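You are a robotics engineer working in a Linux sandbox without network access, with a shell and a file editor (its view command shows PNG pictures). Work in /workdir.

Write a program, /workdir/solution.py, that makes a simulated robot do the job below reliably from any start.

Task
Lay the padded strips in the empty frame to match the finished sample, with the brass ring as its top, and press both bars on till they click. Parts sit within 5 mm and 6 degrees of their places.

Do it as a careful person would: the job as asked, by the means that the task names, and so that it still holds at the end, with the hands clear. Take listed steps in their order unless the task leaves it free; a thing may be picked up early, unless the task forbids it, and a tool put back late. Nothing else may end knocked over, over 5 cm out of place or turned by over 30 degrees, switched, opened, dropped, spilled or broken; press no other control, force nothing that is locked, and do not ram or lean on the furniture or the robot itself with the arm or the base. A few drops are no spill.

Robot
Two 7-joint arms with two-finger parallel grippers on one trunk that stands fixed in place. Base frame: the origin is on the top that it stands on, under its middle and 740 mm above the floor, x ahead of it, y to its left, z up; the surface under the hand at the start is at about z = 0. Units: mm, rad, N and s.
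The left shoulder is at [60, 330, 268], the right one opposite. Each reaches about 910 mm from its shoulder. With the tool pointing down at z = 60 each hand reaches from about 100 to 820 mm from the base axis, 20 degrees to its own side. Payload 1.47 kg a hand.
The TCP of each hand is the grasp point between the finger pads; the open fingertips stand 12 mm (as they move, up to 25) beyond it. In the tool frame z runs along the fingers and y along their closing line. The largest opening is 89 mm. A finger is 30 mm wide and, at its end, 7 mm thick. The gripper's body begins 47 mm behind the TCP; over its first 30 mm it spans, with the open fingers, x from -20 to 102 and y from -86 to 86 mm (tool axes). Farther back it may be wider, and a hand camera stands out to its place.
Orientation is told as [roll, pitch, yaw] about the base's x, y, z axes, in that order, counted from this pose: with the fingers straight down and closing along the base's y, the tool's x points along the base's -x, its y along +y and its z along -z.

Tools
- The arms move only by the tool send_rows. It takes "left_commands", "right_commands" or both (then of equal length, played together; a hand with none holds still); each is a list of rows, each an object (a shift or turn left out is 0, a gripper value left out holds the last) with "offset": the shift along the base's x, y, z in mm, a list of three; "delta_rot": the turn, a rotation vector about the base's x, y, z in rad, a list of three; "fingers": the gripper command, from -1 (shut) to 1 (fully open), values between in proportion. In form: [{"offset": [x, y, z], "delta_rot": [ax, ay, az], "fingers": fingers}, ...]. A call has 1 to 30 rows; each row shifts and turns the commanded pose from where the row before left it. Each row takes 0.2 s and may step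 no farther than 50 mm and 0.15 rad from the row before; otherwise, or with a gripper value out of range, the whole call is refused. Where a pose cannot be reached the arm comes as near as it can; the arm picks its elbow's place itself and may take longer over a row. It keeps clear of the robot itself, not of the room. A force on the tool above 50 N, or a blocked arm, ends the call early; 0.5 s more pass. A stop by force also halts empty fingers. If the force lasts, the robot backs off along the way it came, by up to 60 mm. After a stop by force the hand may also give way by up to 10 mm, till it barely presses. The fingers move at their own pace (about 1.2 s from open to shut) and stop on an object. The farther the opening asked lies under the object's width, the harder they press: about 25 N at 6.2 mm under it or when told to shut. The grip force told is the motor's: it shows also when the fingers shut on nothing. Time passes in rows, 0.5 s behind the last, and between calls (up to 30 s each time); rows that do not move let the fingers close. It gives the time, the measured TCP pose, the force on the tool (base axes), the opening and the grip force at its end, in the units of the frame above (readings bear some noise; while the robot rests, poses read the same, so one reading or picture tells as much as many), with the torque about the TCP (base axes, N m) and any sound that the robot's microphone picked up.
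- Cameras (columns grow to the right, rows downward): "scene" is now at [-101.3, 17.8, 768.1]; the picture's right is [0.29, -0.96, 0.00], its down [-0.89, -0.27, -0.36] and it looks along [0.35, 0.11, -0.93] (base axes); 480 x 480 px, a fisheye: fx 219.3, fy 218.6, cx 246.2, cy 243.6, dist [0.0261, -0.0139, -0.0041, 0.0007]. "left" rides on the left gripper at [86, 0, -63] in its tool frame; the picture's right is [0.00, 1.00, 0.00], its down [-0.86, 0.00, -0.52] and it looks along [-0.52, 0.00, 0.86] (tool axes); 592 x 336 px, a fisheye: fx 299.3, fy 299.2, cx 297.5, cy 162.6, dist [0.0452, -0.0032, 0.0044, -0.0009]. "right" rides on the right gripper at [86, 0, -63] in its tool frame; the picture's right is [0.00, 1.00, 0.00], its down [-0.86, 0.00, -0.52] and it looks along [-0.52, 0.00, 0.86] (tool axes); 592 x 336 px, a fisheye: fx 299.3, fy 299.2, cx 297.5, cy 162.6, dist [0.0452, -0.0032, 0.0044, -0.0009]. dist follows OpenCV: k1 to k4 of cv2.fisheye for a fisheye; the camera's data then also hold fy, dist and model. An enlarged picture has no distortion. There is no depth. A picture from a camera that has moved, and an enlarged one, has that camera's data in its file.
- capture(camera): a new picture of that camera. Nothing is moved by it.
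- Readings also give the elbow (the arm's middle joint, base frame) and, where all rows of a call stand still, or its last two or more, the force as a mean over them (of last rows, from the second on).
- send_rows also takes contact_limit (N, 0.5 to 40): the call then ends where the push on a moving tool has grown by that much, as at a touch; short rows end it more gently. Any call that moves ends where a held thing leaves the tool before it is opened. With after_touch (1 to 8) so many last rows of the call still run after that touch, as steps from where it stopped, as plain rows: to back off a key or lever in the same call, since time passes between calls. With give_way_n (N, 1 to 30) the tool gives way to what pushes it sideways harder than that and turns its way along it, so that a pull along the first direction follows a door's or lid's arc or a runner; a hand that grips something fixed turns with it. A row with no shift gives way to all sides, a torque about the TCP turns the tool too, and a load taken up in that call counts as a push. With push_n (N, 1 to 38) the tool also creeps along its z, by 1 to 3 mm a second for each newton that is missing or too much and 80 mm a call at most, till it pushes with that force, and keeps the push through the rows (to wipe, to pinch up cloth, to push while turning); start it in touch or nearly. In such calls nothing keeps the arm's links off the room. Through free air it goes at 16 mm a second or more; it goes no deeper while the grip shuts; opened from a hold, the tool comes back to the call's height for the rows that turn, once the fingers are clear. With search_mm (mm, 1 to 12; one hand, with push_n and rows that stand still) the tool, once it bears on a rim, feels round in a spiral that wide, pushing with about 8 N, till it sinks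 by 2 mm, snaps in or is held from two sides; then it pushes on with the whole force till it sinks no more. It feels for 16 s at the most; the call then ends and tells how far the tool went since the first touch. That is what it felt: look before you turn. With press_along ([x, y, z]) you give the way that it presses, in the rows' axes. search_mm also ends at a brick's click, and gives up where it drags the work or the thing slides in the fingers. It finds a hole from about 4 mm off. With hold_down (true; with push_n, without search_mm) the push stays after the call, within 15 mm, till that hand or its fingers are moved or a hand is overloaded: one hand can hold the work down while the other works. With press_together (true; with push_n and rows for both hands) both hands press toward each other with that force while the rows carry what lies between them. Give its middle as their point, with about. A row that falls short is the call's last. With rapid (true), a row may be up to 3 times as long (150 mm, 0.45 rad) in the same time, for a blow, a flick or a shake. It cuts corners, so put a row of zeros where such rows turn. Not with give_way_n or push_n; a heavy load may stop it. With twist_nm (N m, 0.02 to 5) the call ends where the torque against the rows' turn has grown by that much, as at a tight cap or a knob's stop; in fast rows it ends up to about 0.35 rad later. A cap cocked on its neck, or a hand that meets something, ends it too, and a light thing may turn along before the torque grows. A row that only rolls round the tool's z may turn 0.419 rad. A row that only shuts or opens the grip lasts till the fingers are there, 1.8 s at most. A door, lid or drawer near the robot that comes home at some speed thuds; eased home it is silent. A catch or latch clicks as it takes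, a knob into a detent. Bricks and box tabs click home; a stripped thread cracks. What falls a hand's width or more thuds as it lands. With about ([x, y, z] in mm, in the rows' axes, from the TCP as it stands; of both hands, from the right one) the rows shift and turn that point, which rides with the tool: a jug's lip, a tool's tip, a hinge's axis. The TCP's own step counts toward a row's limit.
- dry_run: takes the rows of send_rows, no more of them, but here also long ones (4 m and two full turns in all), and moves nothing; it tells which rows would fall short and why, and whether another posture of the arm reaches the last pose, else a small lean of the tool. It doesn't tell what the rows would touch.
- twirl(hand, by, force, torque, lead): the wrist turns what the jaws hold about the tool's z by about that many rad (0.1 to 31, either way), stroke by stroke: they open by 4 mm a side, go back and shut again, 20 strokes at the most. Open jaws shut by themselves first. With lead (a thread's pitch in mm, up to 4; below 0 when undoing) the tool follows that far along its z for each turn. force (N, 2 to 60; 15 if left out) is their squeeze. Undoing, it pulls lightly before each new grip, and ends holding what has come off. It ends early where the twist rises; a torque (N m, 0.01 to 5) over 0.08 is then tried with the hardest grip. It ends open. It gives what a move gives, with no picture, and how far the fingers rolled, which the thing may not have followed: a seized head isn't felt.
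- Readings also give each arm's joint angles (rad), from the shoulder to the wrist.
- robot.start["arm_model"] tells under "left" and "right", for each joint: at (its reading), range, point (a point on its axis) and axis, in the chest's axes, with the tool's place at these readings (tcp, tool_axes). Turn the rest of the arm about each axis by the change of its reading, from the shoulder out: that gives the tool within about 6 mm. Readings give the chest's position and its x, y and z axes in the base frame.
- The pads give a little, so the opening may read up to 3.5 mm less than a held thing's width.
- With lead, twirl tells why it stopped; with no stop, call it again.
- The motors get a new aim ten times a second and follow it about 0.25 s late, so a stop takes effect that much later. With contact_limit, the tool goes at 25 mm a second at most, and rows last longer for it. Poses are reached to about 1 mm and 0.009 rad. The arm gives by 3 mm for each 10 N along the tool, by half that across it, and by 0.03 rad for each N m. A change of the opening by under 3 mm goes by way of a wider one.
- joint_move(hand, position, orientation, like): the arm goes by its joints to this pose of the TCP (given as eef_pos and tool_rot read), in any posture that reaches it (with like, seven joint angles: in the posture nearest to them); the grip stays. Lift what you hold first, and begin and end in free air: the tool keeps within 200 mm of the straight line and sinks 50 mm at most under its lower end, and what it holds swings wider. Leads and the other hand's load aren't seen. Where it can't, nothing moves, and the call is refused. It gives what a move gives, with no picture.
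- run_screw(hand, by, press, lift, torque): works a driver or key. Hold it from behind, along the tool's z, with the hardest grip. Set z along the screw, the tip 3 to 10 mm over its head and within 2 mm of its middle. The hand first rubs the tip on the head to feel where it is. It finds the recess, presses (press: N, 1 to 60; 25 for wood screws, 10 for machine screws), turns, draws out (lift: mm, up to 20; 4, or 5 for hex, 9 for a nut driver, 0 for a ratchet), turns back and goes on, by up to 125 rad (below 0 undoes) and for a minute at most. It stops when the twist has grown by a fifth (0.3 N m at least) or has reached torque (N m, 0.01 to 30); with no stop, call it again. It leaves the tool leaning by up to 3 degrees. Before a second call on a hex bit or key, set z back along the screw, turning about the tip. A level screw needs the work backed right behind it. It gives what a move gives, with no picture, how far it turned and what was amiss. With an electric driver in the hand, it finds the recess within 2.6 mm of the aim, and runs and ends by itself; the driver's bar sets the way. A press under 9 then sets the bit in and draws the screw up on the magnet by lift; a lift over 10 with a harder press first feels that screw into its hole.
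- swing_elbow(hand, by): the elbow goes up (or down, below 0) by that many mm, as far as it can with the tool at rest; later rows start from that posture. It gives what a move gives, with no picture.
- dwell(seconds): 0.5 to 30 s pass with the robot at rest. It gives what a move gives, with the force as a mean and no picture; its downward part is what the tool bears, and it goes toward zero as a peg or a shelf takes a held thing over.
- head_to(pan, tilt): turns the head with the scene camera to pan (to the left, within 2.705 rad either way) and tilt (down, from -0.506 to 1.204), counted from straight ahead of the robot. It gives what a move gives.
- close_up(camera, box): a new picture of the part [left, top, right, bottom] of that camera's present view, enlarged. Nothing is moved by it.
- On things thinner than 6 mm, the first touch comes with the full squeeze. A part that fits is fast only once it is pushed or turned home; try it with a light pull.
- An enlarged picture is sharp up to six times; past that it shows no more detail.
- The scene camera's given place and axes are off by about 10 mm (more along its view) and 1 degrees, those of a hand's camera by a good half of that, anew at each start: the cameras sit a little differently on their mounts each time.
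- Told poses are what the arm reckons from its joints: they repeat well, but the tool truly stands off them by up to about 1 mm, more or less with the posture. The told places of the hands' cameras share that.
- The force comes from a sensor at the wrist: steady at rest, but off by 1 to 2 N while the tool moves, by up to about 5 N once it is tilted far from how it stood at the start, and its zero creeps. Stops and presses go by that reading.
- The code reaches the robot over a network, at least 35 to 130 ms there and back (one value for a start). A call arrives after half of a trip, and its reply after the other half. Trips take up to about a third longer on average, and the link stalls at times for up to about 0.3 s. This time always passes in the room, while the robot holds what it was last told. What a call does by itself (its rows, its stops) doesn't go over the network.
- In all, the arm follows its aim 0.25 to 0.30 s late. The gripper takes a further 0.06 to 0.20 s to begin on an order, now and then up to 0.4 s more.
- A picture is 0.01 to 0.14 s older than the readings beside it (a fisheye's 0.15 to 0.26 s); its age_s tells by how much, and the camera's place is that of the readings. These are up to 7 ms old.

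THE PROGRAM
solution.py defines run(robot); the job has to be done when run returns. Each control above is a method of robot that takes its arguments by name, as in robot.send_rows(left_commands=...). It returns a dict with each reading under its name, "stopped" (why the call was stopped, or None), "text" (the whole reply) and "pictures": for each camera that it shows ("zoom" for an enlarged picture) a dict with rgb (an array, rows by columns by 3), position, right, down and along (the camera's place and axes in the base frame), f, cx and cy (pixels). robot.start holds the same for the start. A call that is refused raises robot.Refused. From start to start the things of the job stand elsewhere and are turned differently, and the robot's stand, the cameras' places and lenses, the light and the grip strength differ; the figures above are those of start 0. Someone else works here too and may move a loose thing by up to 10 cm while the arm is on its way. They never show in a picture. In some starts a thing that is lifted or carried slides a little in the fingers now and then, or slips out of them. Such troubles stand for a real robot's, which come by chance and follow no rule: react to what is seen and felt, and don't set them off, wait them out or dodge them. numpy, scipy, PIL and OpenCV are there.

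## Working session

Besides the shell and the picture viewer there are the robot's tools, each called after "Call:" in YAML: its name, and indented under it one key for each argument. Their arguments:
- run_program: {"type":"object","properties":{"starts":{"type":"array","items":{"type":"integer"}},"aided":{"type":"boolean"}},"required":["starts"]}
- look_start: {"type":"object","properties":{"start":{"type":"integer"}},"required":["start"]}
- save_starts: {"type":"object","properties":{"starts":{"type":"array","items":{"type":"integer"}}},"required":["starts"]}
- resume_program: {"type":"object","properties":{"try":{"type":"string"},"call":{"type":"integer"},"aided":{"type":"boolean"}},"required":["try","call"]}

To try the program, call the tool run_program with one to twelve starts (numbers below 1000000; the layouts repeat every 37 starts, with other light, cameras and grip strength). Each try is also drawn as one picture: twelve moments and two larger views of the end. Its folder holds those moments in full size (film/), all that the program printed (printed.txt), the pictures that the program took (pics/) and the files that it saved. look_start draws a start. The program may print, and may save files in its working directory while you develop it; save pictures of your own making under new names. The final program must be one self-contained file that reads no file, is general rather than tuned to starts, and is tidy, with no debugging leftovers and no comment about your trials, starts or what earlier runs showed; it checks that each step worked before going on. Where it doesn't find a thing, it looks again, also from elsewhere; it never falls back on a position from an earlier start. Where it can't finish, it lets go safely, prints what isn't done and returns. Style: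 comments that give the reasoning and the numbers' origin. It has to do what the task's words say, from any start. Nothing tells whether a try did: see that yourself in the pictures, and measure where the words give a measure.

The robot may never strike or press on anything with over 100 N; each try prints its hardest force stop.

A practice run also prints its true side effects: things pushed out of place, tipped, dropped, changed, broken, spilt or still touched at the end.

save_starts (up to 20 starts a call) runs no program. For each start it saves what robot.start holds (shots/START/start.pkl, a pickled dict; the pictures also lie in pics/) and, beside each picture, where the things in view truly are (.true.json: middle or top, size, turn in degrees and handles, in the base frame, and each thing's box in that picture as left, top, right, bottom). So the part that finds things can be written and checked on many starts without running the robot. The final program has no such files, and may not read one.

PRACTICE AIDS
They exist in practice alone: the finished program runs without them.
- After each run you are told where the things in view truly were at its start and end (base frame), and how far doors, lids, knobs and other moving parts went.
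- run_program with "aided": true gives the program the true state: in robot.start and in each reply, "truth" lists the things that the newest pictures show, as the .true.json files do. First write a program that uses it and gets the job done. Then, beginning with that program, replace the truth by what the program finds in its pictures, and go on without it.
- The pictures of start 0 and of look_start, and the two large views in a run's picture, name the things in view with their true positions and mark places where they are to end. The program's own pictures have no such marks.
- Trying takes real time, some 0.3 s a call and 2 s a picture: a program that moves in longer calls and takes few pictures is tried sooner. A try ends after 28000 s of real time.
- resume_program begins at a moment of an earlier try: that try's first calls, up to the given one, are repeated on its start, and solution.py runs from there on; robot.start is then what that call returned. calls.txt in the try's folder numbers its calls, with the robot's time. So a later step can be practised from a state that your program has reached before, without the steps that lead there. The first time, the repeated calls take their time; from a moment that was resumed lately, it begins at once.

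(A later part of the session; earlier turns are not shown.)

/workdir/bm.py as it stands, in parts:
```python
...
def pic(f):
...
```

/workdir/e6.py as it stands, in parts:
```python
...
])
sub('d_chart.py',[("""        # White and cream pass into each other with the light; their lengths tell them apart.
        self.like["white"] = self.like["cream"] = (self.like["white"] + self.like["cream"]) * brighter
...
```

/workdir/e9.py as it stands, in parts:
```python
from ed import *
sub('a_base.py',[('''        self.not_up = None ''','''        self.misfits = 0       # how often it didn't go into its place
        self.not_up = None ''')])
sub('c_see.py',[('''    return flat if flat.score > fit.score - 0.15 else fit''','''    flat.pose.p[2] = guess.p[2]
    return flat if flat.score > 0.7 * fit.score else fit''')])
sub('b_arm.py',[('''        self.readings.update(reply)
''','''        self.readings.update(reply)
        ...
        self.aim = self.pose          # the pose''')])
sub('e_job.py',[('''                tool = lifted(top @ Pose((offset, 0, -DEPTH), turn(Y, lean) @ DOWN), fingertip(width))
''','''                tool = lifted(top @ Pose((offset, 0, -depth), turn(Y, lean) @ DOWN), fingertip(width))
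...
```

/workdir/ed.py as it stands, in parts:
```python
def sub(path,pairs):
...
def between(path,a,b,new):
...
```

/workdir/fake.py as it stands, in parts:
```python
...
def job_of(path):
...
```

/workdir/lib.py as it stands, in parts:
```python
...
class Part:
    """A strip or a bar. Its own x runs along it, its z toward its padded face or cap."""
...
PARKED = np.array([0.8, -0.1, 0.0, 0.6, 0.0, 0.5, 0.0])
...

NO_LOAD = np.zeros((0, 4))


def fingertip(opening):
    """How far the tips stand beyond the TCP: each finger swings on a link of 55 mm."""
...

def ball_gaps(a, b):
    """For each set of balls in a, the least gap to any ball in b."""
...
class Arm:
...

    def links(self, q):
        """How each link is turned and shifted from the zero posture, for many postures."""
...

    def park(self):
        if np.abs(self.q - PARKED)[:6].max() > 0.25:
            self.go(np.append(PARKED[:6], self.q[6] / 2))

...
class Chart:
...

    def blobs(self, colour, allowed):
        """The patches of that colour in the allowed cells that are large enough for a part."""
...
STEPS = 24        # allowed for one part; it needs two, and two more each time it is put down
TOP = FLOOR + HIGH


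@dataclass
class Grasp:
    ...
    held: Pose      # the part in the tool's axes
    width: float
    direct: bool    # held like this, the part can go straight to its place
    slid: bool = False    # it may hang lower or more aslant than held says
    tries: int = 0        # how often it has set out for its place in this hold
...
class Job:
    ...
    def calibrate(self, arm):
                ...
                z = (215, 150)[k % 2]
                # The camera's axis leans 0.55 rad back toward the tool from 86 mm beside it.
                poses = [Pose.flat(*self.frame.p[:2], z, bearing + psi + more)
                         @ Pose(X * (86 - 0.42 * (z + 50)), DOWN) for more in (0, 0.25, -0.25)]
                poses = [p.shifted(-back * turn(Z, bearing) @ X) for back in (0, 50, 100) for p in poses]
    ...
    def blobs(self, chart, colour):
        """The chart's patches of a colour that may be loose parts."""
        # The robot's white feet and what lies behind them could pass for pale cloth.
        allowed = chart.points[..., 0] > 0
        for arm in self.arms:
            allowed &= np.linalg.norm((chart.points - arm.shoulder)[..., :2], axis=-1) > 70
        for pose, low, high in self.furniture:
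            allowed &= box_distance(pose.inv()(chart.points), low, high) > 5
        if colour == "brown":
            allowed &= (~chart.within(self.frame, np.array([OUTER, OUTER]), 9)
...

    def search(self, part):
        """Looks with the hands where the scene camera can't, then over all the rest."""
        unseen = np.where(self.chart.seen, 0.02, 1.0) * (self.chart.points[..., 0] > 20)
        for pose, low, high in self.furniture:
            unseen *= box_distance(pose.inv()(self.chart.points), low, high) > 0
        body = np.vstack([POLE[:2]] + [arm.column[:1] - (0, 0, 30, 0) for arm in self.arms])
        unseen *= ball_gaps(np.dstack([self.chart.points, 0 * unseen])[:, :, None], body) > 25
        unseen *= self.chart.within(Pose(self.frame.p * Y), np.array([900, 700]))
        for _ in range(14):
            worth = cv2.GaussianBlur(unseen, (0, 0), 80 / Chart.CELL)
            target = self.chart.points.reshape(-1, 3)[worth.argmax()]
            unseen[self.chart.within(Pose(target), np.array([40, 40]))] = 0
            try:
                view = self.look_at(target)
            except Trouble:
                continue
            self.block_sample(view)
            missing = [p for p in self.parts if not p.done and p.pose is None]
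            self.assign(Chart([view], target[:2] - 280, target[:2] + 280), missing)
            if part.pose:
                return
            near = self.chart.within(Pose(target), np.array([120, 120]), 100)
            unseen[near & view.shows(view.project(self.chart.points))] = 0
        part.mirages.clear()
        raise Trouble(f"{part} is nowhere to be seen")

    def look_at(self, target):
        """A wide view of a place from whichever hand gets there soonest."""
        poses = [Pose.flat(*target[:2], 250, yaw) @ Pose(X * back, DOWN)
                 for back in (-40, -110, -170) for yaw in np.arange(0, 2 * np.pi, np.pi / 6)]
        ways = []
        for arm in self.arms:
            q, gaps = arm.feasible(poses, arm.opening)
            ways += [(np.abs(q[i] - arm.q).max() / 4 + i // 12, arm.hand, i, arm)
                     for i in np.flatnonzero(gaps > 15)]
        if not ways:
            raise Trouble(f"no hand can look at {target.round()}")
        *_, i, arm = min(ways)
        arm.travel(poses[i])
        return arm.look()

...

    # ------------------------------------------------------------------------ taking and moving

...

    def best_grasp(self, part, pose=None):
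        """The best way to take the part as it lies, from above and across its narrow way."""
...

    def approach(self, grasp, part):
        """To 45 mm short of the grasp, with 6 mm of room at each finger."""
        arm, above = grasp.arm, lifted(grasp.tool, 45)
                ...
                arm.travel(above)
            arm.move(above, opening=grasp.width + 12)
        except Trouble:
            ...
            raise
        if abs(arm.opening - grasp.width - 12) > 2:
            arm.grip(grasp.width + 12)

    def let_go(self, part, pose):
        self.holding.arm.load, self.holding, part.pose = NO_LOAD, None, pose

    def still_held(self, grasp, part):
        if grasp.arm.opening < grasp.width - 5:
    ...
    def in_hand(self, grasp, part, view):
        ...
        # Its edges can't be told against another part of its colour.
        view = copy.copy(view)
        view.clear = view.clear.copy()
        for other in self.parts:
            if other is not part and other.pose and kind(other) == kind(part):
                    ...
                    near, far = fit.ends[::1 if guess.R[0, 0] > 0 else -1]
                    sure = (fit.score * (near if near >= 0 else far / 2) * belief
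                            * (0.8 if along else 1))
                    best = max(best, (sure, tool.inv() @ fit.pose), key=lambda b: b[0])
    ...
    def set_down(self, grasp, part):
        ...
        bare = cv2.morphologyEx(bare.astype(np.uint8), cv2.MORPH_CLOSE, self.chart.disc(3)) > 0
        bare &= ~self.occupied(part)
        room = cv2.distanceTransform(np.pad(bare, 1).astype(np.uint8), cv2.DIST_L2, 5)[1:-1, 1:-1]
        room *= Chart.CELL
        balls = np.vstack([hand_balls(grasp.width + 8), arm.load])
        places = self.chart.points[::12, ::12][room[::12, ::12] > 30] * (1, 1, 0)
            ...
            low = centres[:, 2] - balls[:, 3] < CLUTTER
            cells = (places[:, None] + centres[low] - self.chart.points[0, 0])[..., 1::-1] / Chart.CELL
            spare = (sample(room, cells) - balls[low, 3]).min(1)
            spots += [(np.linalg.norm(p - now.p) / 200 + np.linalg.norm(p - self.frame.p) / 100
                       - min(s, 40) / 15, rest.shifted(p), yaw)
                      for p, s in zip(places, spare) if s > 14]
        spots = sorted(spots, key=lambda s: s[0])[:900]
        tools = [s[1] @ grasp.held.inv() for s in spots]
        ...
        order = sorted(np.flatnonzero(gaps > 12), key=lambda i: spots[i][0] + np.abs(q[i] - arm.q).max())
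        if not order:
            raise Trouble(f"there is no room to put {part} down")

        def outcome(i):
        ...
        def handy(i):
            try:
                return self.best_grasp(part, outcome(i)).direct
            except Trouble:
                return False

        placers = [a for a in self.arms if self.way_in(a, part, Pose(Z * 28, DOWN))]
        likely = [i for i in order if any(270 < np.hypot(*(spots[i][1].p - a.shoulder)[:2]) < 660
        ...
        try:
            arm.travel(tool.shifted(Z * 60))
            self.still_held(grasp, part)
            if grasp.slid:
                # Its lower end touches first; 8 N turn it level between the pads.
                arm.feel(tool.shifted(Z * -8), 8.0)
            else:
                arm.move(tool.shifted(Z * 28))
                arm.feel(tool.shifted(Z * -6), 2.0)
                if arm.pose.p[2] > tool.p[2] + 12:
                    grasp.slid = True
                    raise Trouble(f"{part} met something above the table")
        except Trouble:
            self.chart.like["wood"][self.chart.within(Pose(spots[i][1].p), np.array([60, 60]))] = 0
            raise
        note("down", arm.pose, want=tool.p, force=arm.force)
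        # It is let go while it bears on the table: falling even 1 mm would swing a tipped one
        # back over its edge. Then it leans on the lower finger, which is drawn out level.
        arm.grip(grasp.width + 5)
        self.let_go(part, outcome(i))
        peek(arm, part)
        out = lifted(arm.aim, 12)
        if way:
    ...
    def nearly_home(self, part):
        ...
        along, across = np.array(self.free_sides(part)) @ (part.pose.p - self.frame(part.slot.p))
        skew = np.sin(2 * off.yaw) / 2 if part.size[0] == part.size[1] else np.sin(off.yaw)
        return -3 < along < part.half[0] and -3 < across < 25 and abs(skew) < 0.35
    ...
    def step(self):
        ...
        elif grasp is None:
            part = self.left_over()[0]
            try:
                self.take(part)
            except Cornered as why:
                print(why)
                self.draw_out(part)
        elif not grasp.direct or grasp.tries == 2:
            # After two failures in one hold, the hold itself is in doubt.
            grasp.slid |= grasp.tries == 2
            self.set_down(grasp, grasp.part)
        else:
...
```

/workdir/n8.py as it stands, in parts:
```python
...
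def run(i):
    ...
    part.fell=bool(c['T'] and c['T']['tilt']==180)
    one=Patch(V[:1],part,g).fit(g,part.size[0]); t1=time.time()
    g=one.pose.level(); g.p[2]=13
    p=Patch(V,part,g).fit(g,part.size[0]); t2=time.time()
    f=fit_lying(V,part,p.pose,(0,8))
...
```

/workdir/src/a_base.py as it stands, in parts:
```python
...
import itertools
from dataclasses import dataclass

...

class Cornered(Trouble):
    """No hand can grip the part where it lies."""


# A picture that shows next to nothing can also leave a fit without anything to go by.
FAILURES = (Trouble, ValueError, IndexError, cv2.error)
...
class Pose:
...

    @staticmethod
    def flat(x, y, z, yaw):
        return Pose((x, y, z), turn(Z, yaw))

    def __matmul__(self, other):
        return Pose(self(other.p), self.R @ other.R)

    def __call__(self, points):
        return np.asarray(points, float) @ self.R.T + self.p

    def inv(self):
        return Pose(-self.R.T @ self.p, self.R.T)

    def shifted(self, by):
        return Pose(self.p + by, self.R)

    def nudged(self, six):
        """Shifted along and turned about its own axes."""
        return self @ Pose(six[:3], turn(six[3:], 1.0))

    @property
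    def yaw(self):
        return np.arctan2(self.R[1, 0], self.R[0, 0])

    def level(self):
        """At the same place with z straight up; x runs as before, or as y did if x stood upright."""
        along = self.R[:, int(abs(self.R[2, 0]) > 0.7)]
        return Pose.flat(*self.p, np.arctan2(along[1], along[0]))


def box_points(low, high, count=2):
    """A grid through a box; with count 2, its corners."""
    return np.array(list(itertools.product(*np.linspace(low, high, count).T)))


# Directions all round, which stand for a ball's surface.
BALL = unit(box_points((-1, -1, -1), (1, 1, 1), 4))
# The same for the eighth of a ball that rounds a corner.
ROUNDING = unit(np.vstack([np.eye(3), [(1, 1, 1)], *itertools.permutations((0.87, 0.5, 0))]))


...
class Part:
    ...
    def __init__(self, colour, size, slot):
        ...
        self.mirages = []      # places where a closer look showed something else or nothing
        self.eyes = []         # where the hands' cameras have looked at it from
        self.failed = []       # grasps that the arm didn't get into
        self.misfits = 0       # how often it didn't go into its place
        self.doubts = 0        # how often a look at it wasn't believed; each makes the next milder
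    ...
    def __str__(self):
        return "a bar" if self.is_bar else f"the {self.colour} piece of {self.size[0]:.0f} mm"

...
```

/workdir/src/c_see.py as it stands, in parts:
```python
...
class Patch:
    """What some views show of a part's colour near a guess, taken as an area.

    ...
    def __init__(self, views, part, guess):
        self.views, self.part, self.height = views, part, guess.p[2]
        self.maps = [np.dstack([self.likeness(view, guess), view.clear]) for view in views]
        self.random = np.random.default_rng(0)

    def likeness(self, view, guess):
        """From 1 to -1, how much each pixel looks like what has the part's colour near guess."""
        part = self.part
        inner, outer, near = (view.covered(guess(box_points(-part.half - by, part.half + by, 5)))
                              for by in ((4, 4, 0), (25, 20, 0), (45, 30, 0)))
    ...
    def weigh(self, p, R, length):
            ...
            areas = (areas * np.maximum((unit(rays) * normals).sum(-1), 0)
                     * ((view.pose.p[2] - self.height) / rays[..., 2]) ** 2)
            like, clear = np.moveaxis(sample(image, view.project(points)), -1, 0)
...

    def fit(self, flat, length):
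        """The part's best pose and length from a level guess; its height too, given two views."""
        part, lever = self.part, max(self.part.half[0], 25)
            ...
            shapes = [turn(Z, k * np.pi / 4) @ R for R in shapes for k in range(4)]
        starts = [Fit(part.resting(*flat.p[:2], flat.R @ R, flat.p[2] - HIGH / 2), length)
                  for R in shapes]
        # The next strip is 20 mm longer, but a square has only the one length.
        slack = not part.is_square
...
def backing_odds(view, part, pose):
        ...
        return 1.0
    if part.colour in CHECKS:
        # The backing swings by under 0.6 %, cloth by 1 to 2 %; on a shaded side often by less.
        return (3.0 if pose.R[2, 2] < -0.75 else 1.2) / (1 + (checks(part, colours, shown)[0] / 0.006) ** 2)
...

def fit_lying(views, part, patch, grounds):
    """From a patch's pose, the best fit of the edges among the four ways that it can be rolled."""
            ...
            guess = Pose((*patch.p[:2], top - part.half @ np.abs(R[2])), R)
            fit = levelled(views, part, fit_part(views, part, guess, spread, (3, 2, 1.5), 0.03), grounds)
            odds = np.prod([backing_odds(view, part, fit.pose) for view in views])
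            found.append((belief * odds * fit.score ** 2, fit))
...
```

View /workdir/v/a.png

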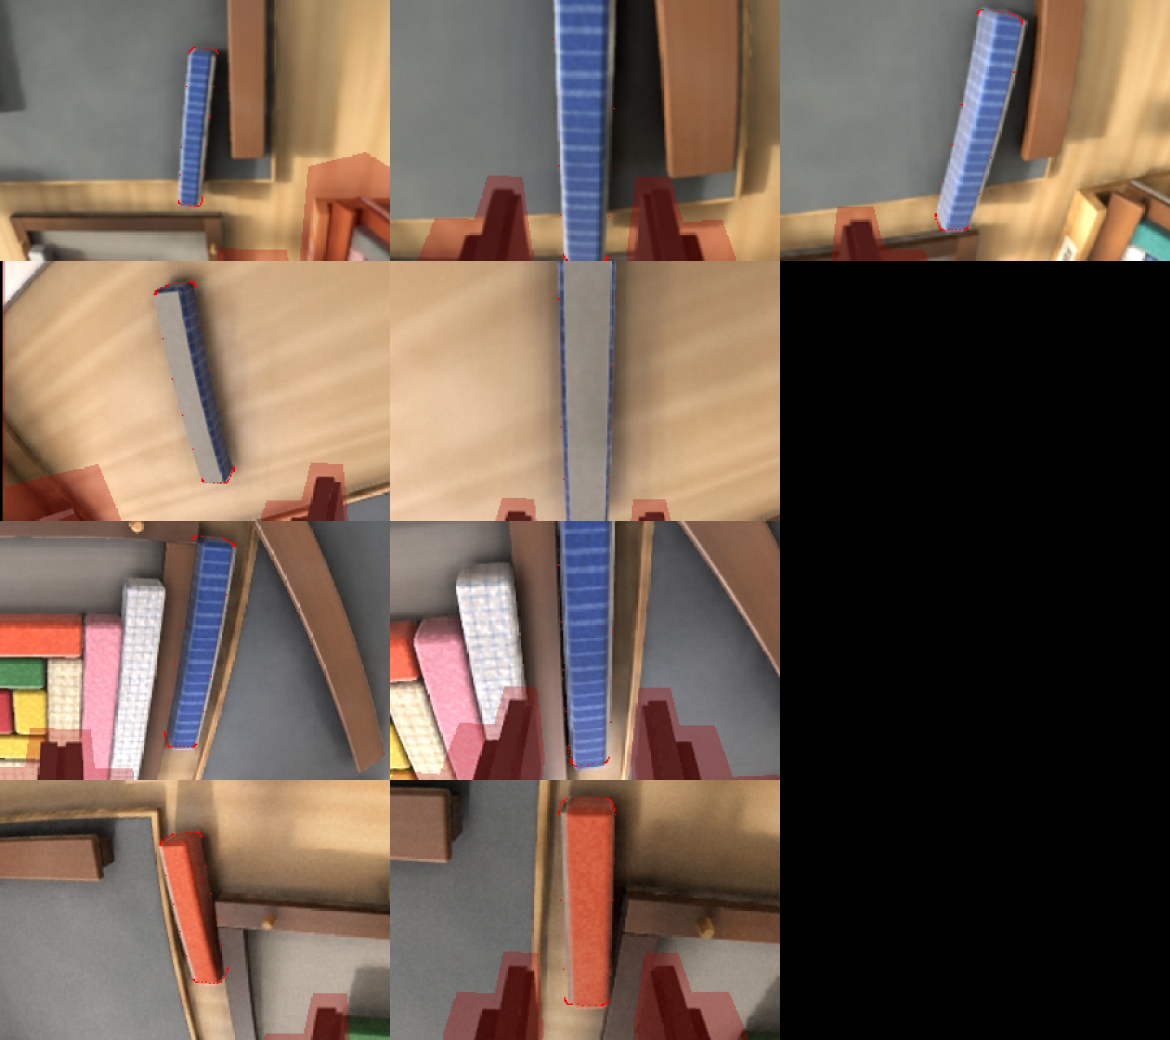

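```bash
cd /workdir && python3 - <<'E'
from ed import *
sub('a_base.py',[('''class Cornered(Trouble):
    """No hand can grip the part where it lies."""


''',''),
('''        self.eyes = []         # where the hands' cameras have looked at it from
''','''        self.eyes = []         # where the hands' cameras have looked at it from
        self.searched = 1.0    # for each place, the chance that a search there has missed it
''')])
between('c_see.py','''    if part.colour in CHECKS:
        # The backing swings''','def fit_lying','''    on_top = pose.R[2, 2] < -0.75
    if part.colour in CHECKS:
        # The backing swings by under 0.6 %, cloth by 1 to 2 %; on a shaded side often by less.
        return (3.0 if on_top else 1.2) / (1 + (checks(part, colours, shown)[0] / 0.006) ** 2)
    # The share of the way from the backing's colour to the cloth's.
    plain = BACKING[:2] if on_top else SHADED_BACKING
    way = np.subtract(PALETTE[part.colour][:2], plain)
    tint = (np.median(colours[shown, :2], 0) - plain) @ way / (way @ way)
    return 10 ** np.interp(tint, (0.05, 0.35), (1, -1))


''')
sub('c_see.py',[('''        self.views, self.part, self.height = views, part, guess.p[2]
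        self.maps = [np.dstack([self.likeness(view, guess), view.clear]) for view in views]''',
'''        self.views, self.part, self.guess = views, part, guess
        self.maps = [np.dstack([self.likeness(view), view.clear]) for view in views]'''),
('''    def likeness(self, view, guess):
        """From 1 to -1, how much each pixel looks like what has the part's colour near guess."""
        part = self.part
''','''    def likeness(self, view):
        """From 1 to -1, how much each pixel looks like what has the part's colour near the guess."""
        part, guess = self.part, self.guess
'''),
('view.pose.p[2] - self.height','view.pose.p[2] - self.guess.p[2]'),
('''    def fit(self, flat, length):
        """The part's best pose and length from a level guess; its height too, given two views."""''','''    def fit(self, length):
        """The part's best pose and length; its height and slope too, given two views."""'''),
('''        starts = [Fit(part.resting(*flat.p[:2], flat.R @ R, flat.p[2] - HIGH / 2), length)
                  for R in shapes]
''','''        starts = [Fit(self.guess @ Pose(R=R), length) for R in shapes]
'''),
('"""What some views show of a part\'s colour near a guess, taken as an area.','"""What some views show of a part\'s colour near a level guess, taken as an area.'),
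])
sub('b_arm.py',[('''def ball_gaps(a, b):''','''def in_sight(tool, points):
    """Which points a hand's camera shows well: within its picture and short of the fingers."""
    x, y, z = np.moveaxis(tool.inv()(points) - CAMERA, -1, 0)
    return (-x > 0.03 * z) & (-x < 0.74 * z) & (np.abs(y) < 1.1 * z)


def ball_gaps(a, b):'''),
('''NO_LOAD = np.zeros((0, 4))
''','''NO_LOAD = np.zeros((0, 4))
CAMERA = np.array([86.0, 0, -63])   # a hand camera's place in the tool's axes
''')])

sub('e_job.py',[('''    width: float
    direct: bool    # held like this, the part can go straight to its place
''','''    width: float    # of the part between the fingers
    opening: float  # of the fingers on their way down
    direct: bool    # held like this, the part can go straight to its place
''')])
between('e_job.py','    def search(self, part):','    # ------------------------------------------------------------------------ taking and moving','''    def search(self, part):
        """Takes a few wide views with the hands, first of what the scene camera can't see."""
        points = self.chart.points[::8, ::8]
        # The parts are laid out for both hands to reach, round the frame.
        likely = np.where(self.chart.seen[::8, ::8], 0.05, 1.0) * self.free_table(points)
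        likely *= np.exp(-(np.linalg.norm(points - self.frame.p, axis=-1) / 600) ** 4)
        poses = [Pose.flat(x, y, 250, yaw) @ Pose(R=DOWN) for x, y, yaw in itertools.product(
            range(100, 700, 110), range(-690, 700, 115), np.arange(8) * np.pi / 4)]
        sights = np.array([in_sight(pose, points) for pose in poses])
        free = np.array([arm.feasible(poses, arm.opening)[1] > 15 for arm in self.arms])
        for _ in range(5):
            worth = (sights * likely * part.searched).sum((1, 2)) * free
            # The arm that is down already is preferred, as a change of arms takes long.
            worth *= [[0.5 if arm.parked else 1] for arm in self.arms]
            k, i = np.unravel_index(worth.argmax(), worth.shape)
            part.searched = part.searched * np.where(sights[i], 0.5, 1)
            self.arms[k].travel(poses[i])
            view, middle = self.view_for(part, self.arms[k]), poses[i].p[:2]
            part.searched *= np.where(sights[i] & view.shows(view.project(points)), 0.05, 1)
            self.assign(Chart([view], middle - 340, middle + 340),
                        [p for p in self.left_over() if p.pose is None])
            if part.pose:
                return
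        # It may have been passed over after all; those places get another and milder look.
        part.mirages.clear()
        part.doubts += 1
        raise Trouble(f"{part} is nowhere to be seen")

    def view_for(self, part, arm):
        """A hand's view without the sample and the laid strips that could be taken for the part."""
        view = arm.look()
        self.block_sample(view)
        for other in self.parts:
            if other.done and kind(other) == kind(part):
                view.block_box(self.frame @ other.slot, -other.half - 2, other.half + 2)
        return view

    def look_at(self, part, margin=20.0, opposite=None):
        """A view of the part and that much round it: if it can be had, close, aslant and broadside.

        Broadside, a long strip fits into the picture and shows which of its sides is cloth.
        Each view is taken from a new place, as glare or a shadow may have spoilt the last.
        """
        level, half = part.footprint()
        points = level(box_points(-(half + margin) * (1, 1, 0), (half + margin) * (1, 1, 0), 5))
        # How high the tool stands; how far the camera is behind and beside the part, by its height.
        z, slant, side, yaw = np.array(list(itertools.product(
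            (115, 170, 250), (0.5, 0.25, 0.7), (0, 0.45, -0.45), np.arange(16) * np.pi / 8))).T
        height = z - CAMERA[2] - HIGH
        places = np.stack([CAMERA[0] - slant * height, side * height, z], 1)
        poses = [Pose.flat(*level.p[:2], 0, level.yaw + a) @ Pose(p, DOWN) for a, p in zip(yaw, places)]
        eyes = np.array([pose(CAMERA) for pose in poses])
        across = level.inv()(eyes)[:, 1] / height
        if opposite is None:
            across = np.abs(across)
        else:
            across *= -np.sign(level.inv()(opposite.pose.p)[1])
        liking = (25 * np.mean([in_sight(pose, points) for pose in poses], 1) - z / 60
                  + 10 * np.minimum(across, 0.45) - 3 * np.abs(slant - 0.5) - 2 * np.abs(side))
        for eye in part.eyes:
            liking -= 3 * np.exp(-((eyes - eye) ** 2).sum(1) / 70 ** 2)
        grasp, ways = self.best_grasp(part), []
        for arm in self.arms:
            q, gaps = arm.feasible(poses, arm.opening)
            effort = np.abs(q - arm.q).max(1) / 2 + 3 * (grasp is not None and grasp.arm is not arm)
            ways += [(effort[i] - liking[i], arm.hand, i, arm) for i in np.flatnonzero(gaps > 10)]
        if not ways:
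            raise Trouble(f"no hand can look at {part}")
        *_, i, arm = min(ways)
        part.eyes.append(eyes[i])
        note("look", arm.hand, z=z[i], slant=slant[i], side=side[i], across=across[i])
        arm.travel(poses[i])
        return self.view_for(part, arm)

    def in_frame(self, point):
        return np.abs(self.frame.inv()(point)[:2]).max() < OUTER + 10

    def guesses(self, part, view):
        """Level poses and lengths to start from: the last known, and the view's patches."""
        around, eye = part.pose.p[:2], view.pose.p
        yield part.pose.level(), part.size[0]
        for blob in self.blobs(Chart([view], around - 240, around + 240), kind(part)):
            short, fell_in = part.size[0] - blob.length, self.in_frame(blob.pose.p)
            if short > -60 and (short < 45 or blob.cut or fell_in):
                # Its middle is half-way up a tray's step, or else it fell on the strips in the frame.
                for z in (13, 33)[:1 + fell_in]:
                    place = eye + (blob.pose.p - eye) * (eye[2] - z - 3) / (eye[2] - Chart.HEIGHT)
                    yield Pose(place - 3 * Z, blob.pose.R), blob.length

    def locate(self, part, view):
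        """Finds the part in a hand's view near where it was last seen, telling it by its length."""
        fits = [Patch([view], part, guess).fit(length) for guess, length in self.guesses(part, view)]
        note("locate", part, *[(fmt(f.pose), fmt(f.length), fmt(f.score), min(f.ends)) for f in fits])
        # Parts bear out 0.7 of their area or more.
        fits = [fit for fit in fits if fit.score > max(0.4, 0.6 - 0.07 * part.doubts)
                and not near_any(fit.pose.p, part.mirages)]
        # One view doesn't tell the height, which leaves the length open by up to 10 mm.
        suiting = [fit for fit in fits if abs(fit.length - part.size[0]) < 12 + 4 * part.doubts]
        if suiting:
            part.pose = max(suiting, key=lambda fit: (
                fit.score + 0.15 * min(fit.ends) - abs(fit.length - part.size[0]) / 50
                - np.linalg.norm(fit.pose.p - part.pose.p) / 500)).pose
            return True
        for fit in fits:
            if near_any(fit.pose.p, [part.pose.p]) and min(fit.ends) > 0:
                self.exchange(part, fit)
        return False

    def exchange(self, part, fit):
        """Where what was taken for the part is another strip of its colour, the two change places."""
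        for other in self.left_over():
            if other is not part and kind(other) == kind(part) and abs(other.size[0] - fit.length) < 8:
                part.mirages.append(fit.pose.p)
                elsewhere = other.pose and not near_any(other.pose.p, part.mirages)
                part.pose, other.pose = other.pose if elsewhere else None, fit.pose
                raise Trouble(f"what was taken for {part} is {other}")

    def find(self, part):
        """Looks ever more widely until a hand's view shows the part; gives that view."""
        if part.pose is None:
            self.resurvey()
        if part.pose is None:
            self.search(part)
        # Someone may have moved it by up to 100 mm.
        for margin in (20, 100):
            view = self.look_at(part, margin)
            if self.locate(part, view):
                return view
        part.mirages.append(part.pose.p)
        part.pose = None
        raise Trouble(f"{part} isn't where it seemed to be")

    def measure(self, part):
        """Finds just how the part lies, and tells whether both its ends were seen."""
        views = [self.find(part)]
        grasp, guess = self.best_grasp(part), part.pose.level()
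        # The view from just over the grasp is the most exact; after doubts others are tried too.
        if grasp and part.doubts % 3 < 2:
            self.approach(grasp, part)
            views.append(self.view_for(part, grasp.arm))
        else:
            views.append(self.look_at(part, opposite=views[0]))
        grounds = (0, FLOOR, RAIL, TOP) if self.in_frame(part.pose.p) else (0, TRAY)
        while True:
            patch = Patch(views, part, guess).fit(part.size[0])
            fit = fit_lying(views, part, patch.pose, grounds)
            note("fit", part, fit.pose, q=patch.score, L=patch.length, o=fit.score, e=patch.ends, truth=true_of(part, fit.pose))
            dump("fit", views, part, guess)
            if min(patch.score, fit.score + 0.2) < max(0.4, 0.6 - 0.05 * part.doubts):
                part.doubts += 1
                raise Trouble(f"the views of {part} don't agree")
            part.pose, misfit = fit.pose, abs(patch.length - part.size[0])
            if len(views) > 2 or (upright(fit.pose) and min(patch.ends) > 0 and misfit < 6):
                break
            # A look from the other side shows a hidden end, and which side is the backing.
            views.append(self.look_at(part, opposite=views[0]))
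        if misfit > 9:
            self.exchange(part, patch)
        if misfit > 9 + 3 * part.doubts:
            part.mirages.append(part.pose.p)
            part.pose = None
            raise Trouble(f"what was taken for {part} is {patch.length:.0f} mm long")
        return min(patch.ends) > 0 and misfit < 9

''')
between('e_job.py','    def best_grasp(self, part, pose=None):','    def approach(self','''    @staticmethod
    def holds(part, pose, skew):
        """The ways to take the part from above with the fingers turned by skew, and their costs.

        Each is a grasp that has no arm yet.
        """
        up = np.abs(pose.R[2]).argmax()
        # A part that isn't upright is taken by its face and backing, so that it can be tipped.
        ways = [(pose, 1 if up == 2 else 2)]
        if up == 2 and part.is_square:
            ways.append((pose @ Pose.flat(0, 0, 0, np.pi / 2), 1))
        elif up == 2 and part.size[0] < 75:
            ways.append((pose, 0))
        # A bar's hard cap must lie wholly between the pads.
        depth = CAP + 2 if part.is_bar else DEPTH
        # 5 mm at each finger; where they didn't get down, on the part or beside it, less or more.
        room = (10, 7, 14)[len(part.failed) % 3]
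        for (pose, closing), flip in itertools.product(ways, (1, -1)):
            z, y = pose.R[:, up] * np.sign(pose.R[2, up]), flip * pose.R[:, closing]
            top = Pose(pose.p + z * part.half[up], np.array([np.cross(y, z), y, z]).T)
            half, width = part.half[3 - up - closing], part.size[closing]
            opening = room + min(width / np.cos(skew) + 30 * np.tan(skew),
                                 width * np.cos(skew) + 2 * half * np.sin(skew))
            # The camera sees 68 mm along a held part on its own side; the end must show.
            best = min(0, 68 - half)
            offsets = {best, *(s * max(0, half - 14) for s in (-1, -0.6, -0.3, 0.3, 0.6, 1))}
            for offset, lean, twist in itertools.product(offsets, LEANS, {skew, -skew}):
                square, tool = (lifted(top @ Pose((offset, 0, -depth), turn(Z, a) @ turn(Y, lean) @ DOWN),
                                       fingertip(width)) for a in (0, twist))
                plain = (lean == skew == 0 and closing == 1 and upright(pose)
                         and -0.3 * half <= offset - best <= (half < 50) * 0.3 * half)
                # Fingers that shut askew turn the part square to them, more or less.
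                yield (abs(offset - best) / 15 + abs(lean) * 10 + 2 * (closing == 0),
                       Grasp(None, part, tool, square.inv() @ pose, width, min(opening, 89), plain, skew > 0))

    def crowding(self, part, tools, openings):
        """For each of the hand's poses, a cost of coming near other parts, or too near the table."""
        near = [(p.pose, -p.half, p.half) for p in self.parts if p.pose and p is not part]
        balls = np.array([np.column_stack([tool(hand[:, :3]), hand[:, 3]])
                          for tool, hand in zip(tools, map(hand_balls, openings))])
        return (2 * np.maximum(0, 4 - box_gaps(balls, near))
                + 100 * ((balls[..., 2] - balls[..., 3]).min(1) < 2))

    def best_grasp(self, part, pose=None, skews=(0, 0.3, 0.6)):
        """The best way to take the part as it lies, or None; askew only if no other is left."""
        costs, grasps = zip(*self.holds(part, pose or part.pose, skews[0]))
        tools, ranked = [g.tool for g in grasps], []
        costs = costs + self.crowding(part, tools, [g.opening for g in grasps])
        for arm in self.arms:
            q, gaps = arm.feasible(tools + [lifted(t, 45) for t in tools], grasps[0].opening, NO_LOAD)
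            gaps = gaps.reshape(2, -1).min(0)
            for i in np.flatnonzero(gaps > 0):
                failed = sum(g.arm is arm and np.linalg.norm(g.tool.p - tools[i].p) < 15
                             and np.trace(g.tool.R.T @ tools[i].R) > 2.96 for g in part.failed)
                ranked.append((costs[i] + 20 * failed + np.abs(q[i] - arm.q).max() + 2 * arm.parked
                               + np.interp(gaps[i], (0, 3, 20), (20, 4, 0)), arm, grasps[i]))
        # Putting it down to take it anew is worth a cost of 25.
        best = (80, None)
        for cost, arm, grasp in sorted(ranked, key=lambda r: r[0]):
            if cost >= best[0]:
                break
            direct = grasp.direct and self.way_in(arm, part, grasp.held) is not None
            if cost + 25 * (not direct) < best[0]:
                best = (cost + 25 * (not direct),
                        replace(grasp, arm=arm, direct=direct, tool=lifted(grasp.tool, arm.tip_error),
                                held=grasp.held.shifted(Z * arm.tip_error)))
        return self.best_grasp(part, pose, skews[1:]) if best[1] is None and skews[1:] else best[1]

    def take(self, part):
        """Grips the part and lifts it clear, unless it lies close enough to its place to be pushed."""
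        whole = self.measure(part)
        grasp, near_home = self.best_grasp(part), self.nearly_home(part)
        if grasp is None or (len(part.failed) > 2 and not near_home):
            self.shove(part)
            return
        # With an end hidden it could be the other strip of its colour: it's put out in the open.
        arm, grasp.direct = grasp.arm, grasp.direct and whole
        self.approach(grasp, part)
        if near_home:
            if not part.is_bar:
                self.push_home(arm, part)
            self.press_home(arm, part, arm.clicks)
            return
        if not arm.feel(grasp.tool):
            part.failed.append(grasp)
            raise Trouble(f"the fingers didn't get down beside {part}")
        arm.settle(grasp.tool, 0.6)
        arm.grip(0)
        note("grip", arm.hand, arm.pose, want=grasp.tool.p, width=arm.opening, direct=grasp.direct, skew=grasp.slid)
        # The opening reads about 0.2 mm under the size, so it tells a strip's width from its height.
        gripped, part.not_up = arm.opening, None
        if abs(gripped + 0.2 - grasp.width) > (1.0 if grasp.width < 21 else 2.0):
            part.misgrips += 1
            if (part.misgrips < 2 and not grasp.slid) or gripped < STEM - 2:
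                if HIGH - 1.2 < gripped < WIDE + 0.8:
                    part.not_up = np.abs(part.pose.R[2]).argmax()
                arm.grip(grasp.opening)
                raise Trouble(f"the fingers shut to {gripped:.1f} mm on {part}")
            # It lies aslant, then. On bare table it will come to lie on one of its faces.
            grasp.width, grasp.slid, grasp.direct = gripped, True, False
        part.misgrips = 0
        # The pads have put it midway between them.
        held = arm.pose.inv() @ grasp.tool @ grasp.held
        grasp.held = Pose(held.p * (1, 0, 1), grasp.held.R)
        arm.load = load_of(part, grasp.held)
        self.holding = grasp
        lowest = (arm.pose(arm.load[:, :3])[:, 2] - arm.load[:, 3]).min()
        arm.move(arm.aim.shifted(Z * 12), arm.aim.shifted(Z * max(20, CLUTTER + 18 - lowest)), step=15)
        self.still_held(grasp, part)

    def shove(self, part):
        """Pushes a part that can't be gripped by 35 mm toward more room, with the shut fingers."""
        level, half = part.footprint()
        room, pushes = self.room(~self.occupied(part)), []
        outline = box_points(-half * (1, 1, 0), half * (1, 1, 0), 5)
        spots = [(s * X, 0) for s in (1, -1)] + [(s * Y, at) for s in (1, -1) for at in (-0.7, 0, 0.7)]
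        for (way, at), yaw, lean in itertools.product(spots, np.arange(8) * np.pi / 4, LEANS):
            R = turn(Z, yaw) @ turn(Y, lean) @ DOWN
            # The shut fingertips measure 30 by 14 mm. They go down 4 mm behind it, half-way.
            tips = box_points((-15, -7, fingertip(0)), (15, 7, fingertip(0))) @ R.T
            back = way @ (half * way) * way.sum() + (tips @ way).max() + 4
            start = level @ Pose(X * at * half[0] - way * back - Z * tips[:, 2].min(), R)
            ahead = self.chart.at(room, level(outline + 35 * way))
            pushes.append((start, level.R @ way * 39, 10 * abs(lean) - np.minimum(ahead, 25).mean()))
        starts, ways, costs = zip(*pushes)
        costs, ranked = costs + self.crowding(part, starts, [0] * len(starts)), []
        for arm in self.arms:
            poses = [*starts, *(s.shifted(Z * 45) for s in starts), *map(Pose.shifted, starts, ways)]
            gaps = arm.feasible(poses, 0)[1].reshape(3, -1).min(0)
            ranked += [(costs[i] - min(gaps[i], 10) + 20 * near_any(starts[i].p, part.shoved), i, arm)
                       for i in np.flatnonzero(gaps > 0)]
        part.failed.clear()
        if not ranked:
            part.doubts += 1
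            raise Trouble(f"no hand can get at {part}")
        _, i, arm = min(ranked, key=lambda r: r[0])
        start = lifted(starts[i], arm.tip_error)
        note("shove", arm.hand, start, way=ways[i], cost=_)
        part.shoved.append(start.p)
        arm.grip(0)
        arm.travel(start.shifted(Z * 45))
        if arm.feel(start):
            # A strip slides at under 1 N; more means that it has met something.
            arm.feel(start.shifted(ways[i]), 3.0)
            part.pose = part.pose.shifted((arm.pose.p - start.p) * (0.9, 0.9, 0))
        arm.move(arm.aim.shifted(-0.1 * ways[i]), arm.aim.shifted(Z * 50 - 0.1 * ways[i]))
        arm.grip(32)

    def free_table(self, points):
        """Which of the points are clear of the furniture and of the robot's white feet."""
        free = points[..., 0] > 0
        for arm in self.arms:
            free &= np.linalg.norm((points - arm.shoulder)[..., :2], axis=-1) > 70
        for pose, low, high in self.furniture:
            free &= box_distance(pose.inv()(points), low, high) > 5
        return free

    def occupied(self, part):
        """The chart's cells that the frame, the other loose parts, furniture or robot stand on."""
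        chart = self.chart
        taken = ~self.free_table(chart.points) | chart.within(Pose(), np.array([50, 50]))
        taken |= chart.within(self.frame, np.array([OUTER, RING + 15]), 10)
        for other in self.left_over():
            if other.pose and other is not part:
                taken |= chart.within(*other.footprint(), 5)
        return taken

    @staticmethod
    def room(free):
        """For each of the chart's cells, how far it is to the nearest one that isn't free."""
        cells = cv2.distanceTransform(np.pad(free, 1).astype(np.uint8), cv2.DIST_L2, 5)
        return cells[1:-1, 1:-1] * Chart.CELL

''')
sub('e_job.py',[
('''        """To 45 mm short of the grasp, with 6 mm of room at each finger."""''','''        """To 45 mm short of the grasp."""'''),
('arm.move(above, opening=grasp.width + 12)','arm.move(above, opening=grasp.opening)'),
('''        if abs(arm.opening - grasp.width - 12) > 2:
            arm.grip(grasp.width + 12)
''','''        if abs(arm.opening - grasp.opening) > 1.5:
            arm.grip(grasp.opening)
'''),
('''        self.holding.arm.load, self.holding, part.pose = NO_LOAD, None, pose
''','''        self.holding.arm.load, self.holding, part.pose = NO_LOAD, None, pose
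        part.failed, part.mirages, part.searched = [], [], 1.0
'''),
('''        view = copy.copy(view)
        view.clear = view.clear.copy()
''','''        view = copy.copy(view)
'''),
('''                    sure = (fit.score * (near if near >= 0 else far / 2) * belief
                            * (0.8 if along else 1))''','''                    sure = (fit.score * top_agrees(view, part, fit.pose) * belief
                            * (near if near >= 0 else far / 2) * (0.8 if along else 1))'''),
('''        # The robot's white feet and what lies behind them could pass for pale cloth.
        allowed = chart.points[..., 0] > 0
        for arm in self.arms:
            allowed &= np.linalg.norm((chart.points - arm.shoulder)[..., :2], axis=-1) > 70
        for pose, low, high in self.furniture:
            allowed &= box_distance(pose.inv()(chart.points), low, high) > 5
''','''        allowed = self.free_table(chart.points)
'''),
('''        bare &= ~self.occupied(part)
        room = cv2.distanceTransform(np.pad(bare, 1).astype(np.uint8), cv2.DIST_L2, 5)[1:-1, 1:-1]
        room *= Chart.CELL
''','''        room = self.room(bare & ~self.occupied(part))
'''),
('''            cells = (places[:, None] + centres[low] - self.chart.points[0, 0])[..., 1::-1] / Chart.CELL
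            spare = (sample(room, cells) - balls[low, 3]).min(1)
            spots += [(np.linalg.norm(p - now.p) / 200 + np.linalg.norm(p - self.frame.p) / 100
                       - min(s, 40) / 15, rest.shifted(p), yaw)
                      for p, s in zip(places, spare) if s > 14]
''','''            spare = (self.chart.at(room, places[:, None] + centres[low]) - balls[low, 3]).min(1)
            # The chart is good to about 10 mm. Close to the robot the hands can hardly turn.
            spots += [(np.linalg.norm(p - now.p) / 200 + np.linalg.norm(p - self.frame.p) / 100
                       - min(s, 40) / 8 + max(0, 250 - p[0]) / 40, rest.shifted(p), yaw)
                      for p, s in zip(places, spare) if s > 16]
'''),
('''        if not order:
            raise Trouble(f"there is no room''','''        if not order:
            self.survey()
            raise Trouble(f"there is no room'''),
('''            try:
                return self.best_grasp(part, outcome(i)).direct
            except Trouble:
                return False
''','''            again = self.best_grasp(part, outcome(i), skews=(0,))
            return again and again.direct
'''),
('''        try:
            arm.travel(tool.shifted(Z * 60))
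            self.still_held(grasp, part)
            if grasp.slid:
                # Its lower end touches first; 8 N turn it level between the pads.
                arm.feel(tool.shifted(Z * -8), 8.0)
            else:
                arm.move(tool.shifted(Z * 28))
                arm.feel(tool.shifted(Z * -6), 2.0)
                if arm.pose.p[2] > tool.p[2] + 12:
                    grasp.slid = True
                    raise Trouble(f"{part} met something above the table")
        except Trouble:
            self.chart.like["wood"][self.chart.within(Pose(spots[i][1].p), np.array([60, 60]))] = 0
            raise
''','''        # Should it have to be put down again, this spot may be to blame.
        self.chart.like["wood"][self.chart.within(Pose(spots[i][1].p), np.array([15, 15]))] = 0
        arm.travel(tool.shifted(Z * 60))
        self.still_held(grasp, part)
        if grasp.slid:
            # Its lower end touches first; 8 N turn it level between the pads.
            arm.feel(tool.shifted(Z * -8), 8.0)
        else:
            arm.move(tool.shifted(Z * 28))
            arm.feel(tool.shifted(Z * -6), 2.0)
            if arm.pose.p[2] > tool.p[2] + 0.75 * TRAY:
                grasp.tries += 1
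                raise Trouble(f"{part} met something above the table")
'''),
('''        self.let_go(part, outcome(i))
''','''        self.let_go(part, outcome(i))
        part.fell |= bool(way or grasp.slid)
'''),
('''            part = self.left_over()[0]
            try:
                self.take(part)
            except Cornered as why:
                print(why)
                self.draw_out(part)
        elif not grasp.direct or grasp.tries == 2:
            # After two failures in one hold, the hold itself is in doubt.
            grasp.slid |= grasp.tries == 2
''','''            self.take(self.left_over()[0])
        elif not grasp.direct or grasp.tries > 1:
            # After two failures in one hold, the hold itself is in doubt.
            grasp.slid |= grasp.tries > 1
'''),
('if part.size[0] == part.size[1] else np.sin(off.yaw)','if part.is_square else np.sin(off.yaw)'),
('''TOP = FLOOR + HIGH
''','''TOP = FLOOR + HIGH
LEANS = (0, 0.3, -0.3, 0.45, -0.45, 0.6, -0.6, 0.85, -0.85)   # of a hand, to get past the robot
'''),
('@ Pose(X * (86 - 0.42 * (z + 50)), DOWN)','@ Pose(X * (CAMERA[0] - 0.42 * (z + 50)), DOWN)'),
('back toward the tool from 86 mm beside it.','back toward the tool.'),
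])
sub('a_base.py',[('from dataclasses import dataclass','from dataclasses import dataclass, replace'),
('''        self.misfits = 0''','''        self.shoved = []       # where the fingers have gone down to push it
        self.misfits = 0''')])
sub('d_chart.py',[('''    def blobs(self, colour, allowed):''','''    def at(self, image, points):
        """What an image of the chart's cells holds at these points."""
        return sample(image, (points - self.points[0, 0])[..., 1::-1] / self.CELL)

    def blobs(self, colour, allowed):''')])
sub('b_arm.py',[('''    def park(self):
        if np.abs(self.q - PARKED)[:6].max() > 0.25:
''','''    def park(self):
        if not self.parked:
'''),('''    def links(self, q):''','''    @property
    def parked(self):
        return np.abs(self.q - PARKED)[:6].max() < 0.25

    def links(self, q):''')])
sub('e_job.py',[('back = way @ (half * way) * way.sum() + (tips @ way).max() + 4','back = np.abs(way) @ half + (tips @ way).max() + 4')])
E
sed -i 's/Patch(V\[:1\],part,g).fit(g,/Patch(V[:1],part,g).fit(/; s/Patch(V,part,g).fit(g,/Patch(V,part,g).fit(/' n8.py
./build.sh r1.py; python3 -m pyflakes lib.py 2>&1 | head; python3 n10.py 501 370 | cut -c1-120
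cat > b4.py <<'E'
from fake import *
import time,sys
j=job_of('runs/028_start45/prep.pkl'); parked(j)
class Stop(Exception): pass
def travel(a):
    def f(pose): raise Stop((a.hand,fmt(pose)))
    return f
for a in j.arms: a.travel=travel(a); a.grip=lambda o:None
for p in j.parts:
    if not p.pose: print(p,'none'); continue
    t=time.time(); g=j.best_grasp(p); t1=time.time()
    try: j.look_at(p)
    except Stop as e: print('   ',p,fmt(p.pose.p),g and (g.arm.hand,g.direct,g.slid),'%.2f %.2f'%(t1-t,time.time()-t1))
for f in (j.shove,j.search):
    t=time.time()
    try: f(j.parts[4])
    except Stop as e: print(e,time.time()-t)
E
OMP_NUM_THREADS=1 python3 b4.py | paste - - | sed 's/ piece of//; s/ \+/ /g' | cut -c1-170
```

```text
python3.13: No module named pyflakes
501 runs/028_start54 blue [624.0, -470.0, 9.0] 180
    [ 0. -0.  1.] [ 622.8 -469.2    9. ] {'belief': 1.0, 'odds': 1.0, 'o': 0.84}
    [-0.  1. -0.] [ 623.9 -470.3   10. ] {'belief': 0.75, 'odds': 0.1, 'o': 0.74}
    [ 0. -0. -1.] [ 622.8 -469.3    9. ] {'belief': 0.75, 'odds': 100.0, 'o': 0.39}
    [-0. -1.  0.] [ 623.5 -468.9   10. ] {'belief': 0.75, 'odds': 1.0, 'o': 0.81}
370 runs/028_start45 red [153.0, 329.0, 9.0] 0
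    [-0.25  0.02  0.97] [150.8 329.8   4.7] {'belief': 1.0, 'odds': 1.0, 'o': 0.8}
    [-0.18  0.97 -0.15] [147.4 334.6  -5.3] {'belief': 0.5, 'odds': 1.0, 'o': 0.35}
    [-0.18 -0.98  0.05] [150.6 336.2  -5.5] {'belief': 0.5, 'odds': 0.3, 'o': 0.39}
 0 #62 look left z=115.00 slant=0.50 side=0.00 across=0.50	 the white 172 mm [447.2 461.4 13] ('left', True, False) 0.13 0.23
 0 #62 look left z=115.00 slant=0.50 side=0.00 across=0.50	 the white 152 mm [392 427.7 13] ('left', True, False) 0.10 0.23
 0 #62 look left z=115.00 slant=0.50 side=0.00 across=0.50	 the pink 132 mm [96.4 -44.5 13] ('left', True, False) 0.09 0.23
 0 #62 look left z=115.00 slant=0.50 side=0.00 across=0.50	 the pink 112 mm [296.8 503.9 13] ('left', True, False) 0.10 0.21
 0 #62 look right z=115.00 slant=0.50 side=0.00 across=0.50	 the cream 92 mm [174.9 88 13] ('right', True, False) 0.11 0.25
 0 #62 look right z=115.00 slant=0.50 side=0.00 across=0.50	 the cream 72 mm [406.6 -346.1 13] ('right', True, False) 0.10 0.21
 0 #62 look right z=115.00 slant=0.50 side=0.00 across=0.50	 the yellow 52 mm [487.5 1.2 13] ('right', True, False) 0.12 0.29
 0 #62 look right z=115.00 slant=0.50 side=0.00 across=0.46	 the yellow 32 mm [286.2 270 13] ('right', True, False) 0.11 0.24
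 0 #62 look right z=115.00 slant=0.50 side=0.45 across=0.45	 the red 32 mm [153.7 333.8 13] ('right', False, True) 0.63 0.72
the green 52 mm none	 0 #62 look right z=170.00 slant=0.50 side=0.00 across=0.46
 the green 72 mm [629.9 -115.3 13] ('right', True, False) 0.11 0.23	 0 #62 look left z=115.00 slant=0.50 side=0.00 across=0.50
 the orange 92 mm [302.9 366.2 13] ('left', True, False) 0.10 0.22	 0 #62 look right z=115.00 slant=0.50 side=0.00 across=0.50
 the orange 112 mm [288.5 -398.5 13] ('right', True, False) 0.10 0.21	 0 #62 look left z=115.00 slant=0.50 side=0.00 across=0.50
 the blue 132 mm [456.2 589.5 13] ('left', True, False) 0.09 0.21	 0 #62 look left z=115.00 slant=0.50 side=0.00 across=0.50
 the blue 152 mm [353.2 -242.1 13] ('left', True, False) 0.11 0.24	 0 #62 look left z=115.00 slant=0.50 side=0.00 across=0.50
 the teal 172 mm [219.6 -86.2 13] ('left', True, False) 0.11 0.25	 0 #62 look left z=115.00 slant=0.50 side=0.00 across=0.50
 the teal 192 mm [249.7 466.1 13] ('left', True, False) 0.10 0.21	 0 #62 look left z=115.00 slant=0.50 side=0.00 across=0.50
 a bar [621.3 419 13] ('left', True, False) 0.09 0.20	 0 #62 look right z=115.00 slant=0.50 side=0.00 across=0.50
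 a bar [439.9 -143.6 13] ('right', True, False) 0.13 0.27	 0 #62 shove left <181.1 44.8 37.9|0.000 0.000 1.756> way=[-32.2 22 0] cost=-34.89
('left', '<181.1 44.8 82.9|0.000 0.000 1.756>') 1.2181105613708496	('left', '<210.0 575.0 250.0|0.000 0.000 2.356>') 0.2045602798461914
```

```bash
cd /workdir && python3 - <<'E'
from ed import *
sub('c_see.py',[('''            fit = levelled(views, part, fit_part(views, part, guess, spread, (3, 2, 1.5), 0.03), grounds)
''','''            fit = fit_part(views, part, guess, spread, (3, 2, 1.5), 0.03)
            # Nothing lies under the table; a rounded edge gains it a millimetre.
            fit.pose.p[2] = max(fit.pose.p[2], part.half @ np.abs(fit.pose.R[2]) - 1)
            fit = levelled(views, part, fit, grounds)
''')])
sub('e_job.py',[('''                part.pose, other.pose = other.pose if elsewhere else None, fit.pose
''','''                part.pose = other.pose if elsewhere else None
                other.pose, other.mirages = fit.pose, []
'''),
('''            raise Trouble(f"no hand can look at {part}")
''','''            raise self.mirage(part, f"no hand can look at {part}")
'''),
('''        part.mirages.append(part.pose.p)
        part.pose = None
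        raise Trouble(f"{part} isn't where it seemed to be")
''','''        raise self.mirage(part, f"{part} isn't where it seemed to be")

    @staticmethod
    def mirage(part, why):
        """Gives up the part's place, so that it is next looked for elsewhere."""
        part.mirages.append(part.pose.p)
        part.pose = None
        return Trouble(why)
'''),
('''            part.mirages.append(part.pose.p)
            part.pose = None
            raise Trouble(f"what was taken for {part} is {patch.length:.0f} mm long")
''','''            raise self.mirage(part, f"what was taken for {part} is {patch.length:.0f} mm long")
'''),
])
E
./build.sh r1.py; cat > h1.py <<'E'
from bm import *
import lib,importlib.util,types
src=''.join(open(f).read() for f in sorted(glob.glob('src_v2/*.py'))); old=types.ModuleType('old'); sys.modules['old']=old; exec(src,old.__dict__)
for m in (lib,old): m.note=lambda *a,**k:None; m.dump=lambda *a,**k:None
def one(f):
    run=os.path.dirname(f); files=sorted(glob.glob(run+'/pics/*.json')); base=sum(os.path.basename(x).startswith('000') for x in files)
    d=pickle.load(open(f,'rb')); n,p,R,clear=d['views'][0]; out=[]
    for m in (old,lib):
        v=m.View(pic(files[n-(3-base)][:-5])); v.pose=m.Pose(p,R); v.clear=np.unpackbits(clear)[:v.clear.size].reshape(v.clear.shape).astype(np.float32)
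        part=m.Part(d['colour'],d['size'],None); tool=m.Pose(*d['tool']); g=types.SimpleNamespace(arm=types.SimpleNamespace(pose=tool),held=tool.inv()@m.Pose(*d['guess']))
        s,h=m.Job.in_hand(types.SimpleNamespace(parts=[]),g,part,v); out+=[s,*(h.p-g.held.p)[::2]]
    return d['colour'],d['size'][0],out
if __name__=='__main__':
    from multiprocessing import Pool
    cv2.setNumThreads(1); F=sorted(glob.glob('runs/028_start[345][0178]/d*_hand.pkl'))
    with Pool(2) as p: R=p.map(one,F)
    A=np.array([r[2] for r in R]); np.set_printoptions(precision=2,suppress=True)
    print(len(A),np.percentile(A[:,0],[0,5,25,50]),np.percentile(A[:,3],[0,5,25,50]))
    for r in R:
        a=np.array(r[2])
        if abs(a[0]-a[3])>0.15 or abs(a[1]-a[4])>0.7: print(r[0],r[1],a)
E
time OMP_NUM_THREADS=1 python3 h1.py
```

```text
124 [0.1  0.51 0.84 0.9 ] [0.05 0.6  0.87 0.92]
green 72.0 [  0.48  -1.59   0.77   0.49 -11.94  -1.03]
green 72.0 [  0.46  -2.26   0.24   0.62 -13.68   4.25]
yellow 32.0 [ 0.53  0.85 -1.01  0.92  0.85 -1.01]
yellow 32.0 [ 0.84 -0.14  0.18  0.99 -0.14  0.18]
yellow 32.0 [ 0.51 -0.08 -0.14  0.99 -0.08 -0.14]
real	0m21.773s
user	0m40.607s
sys	0m0.642s
```

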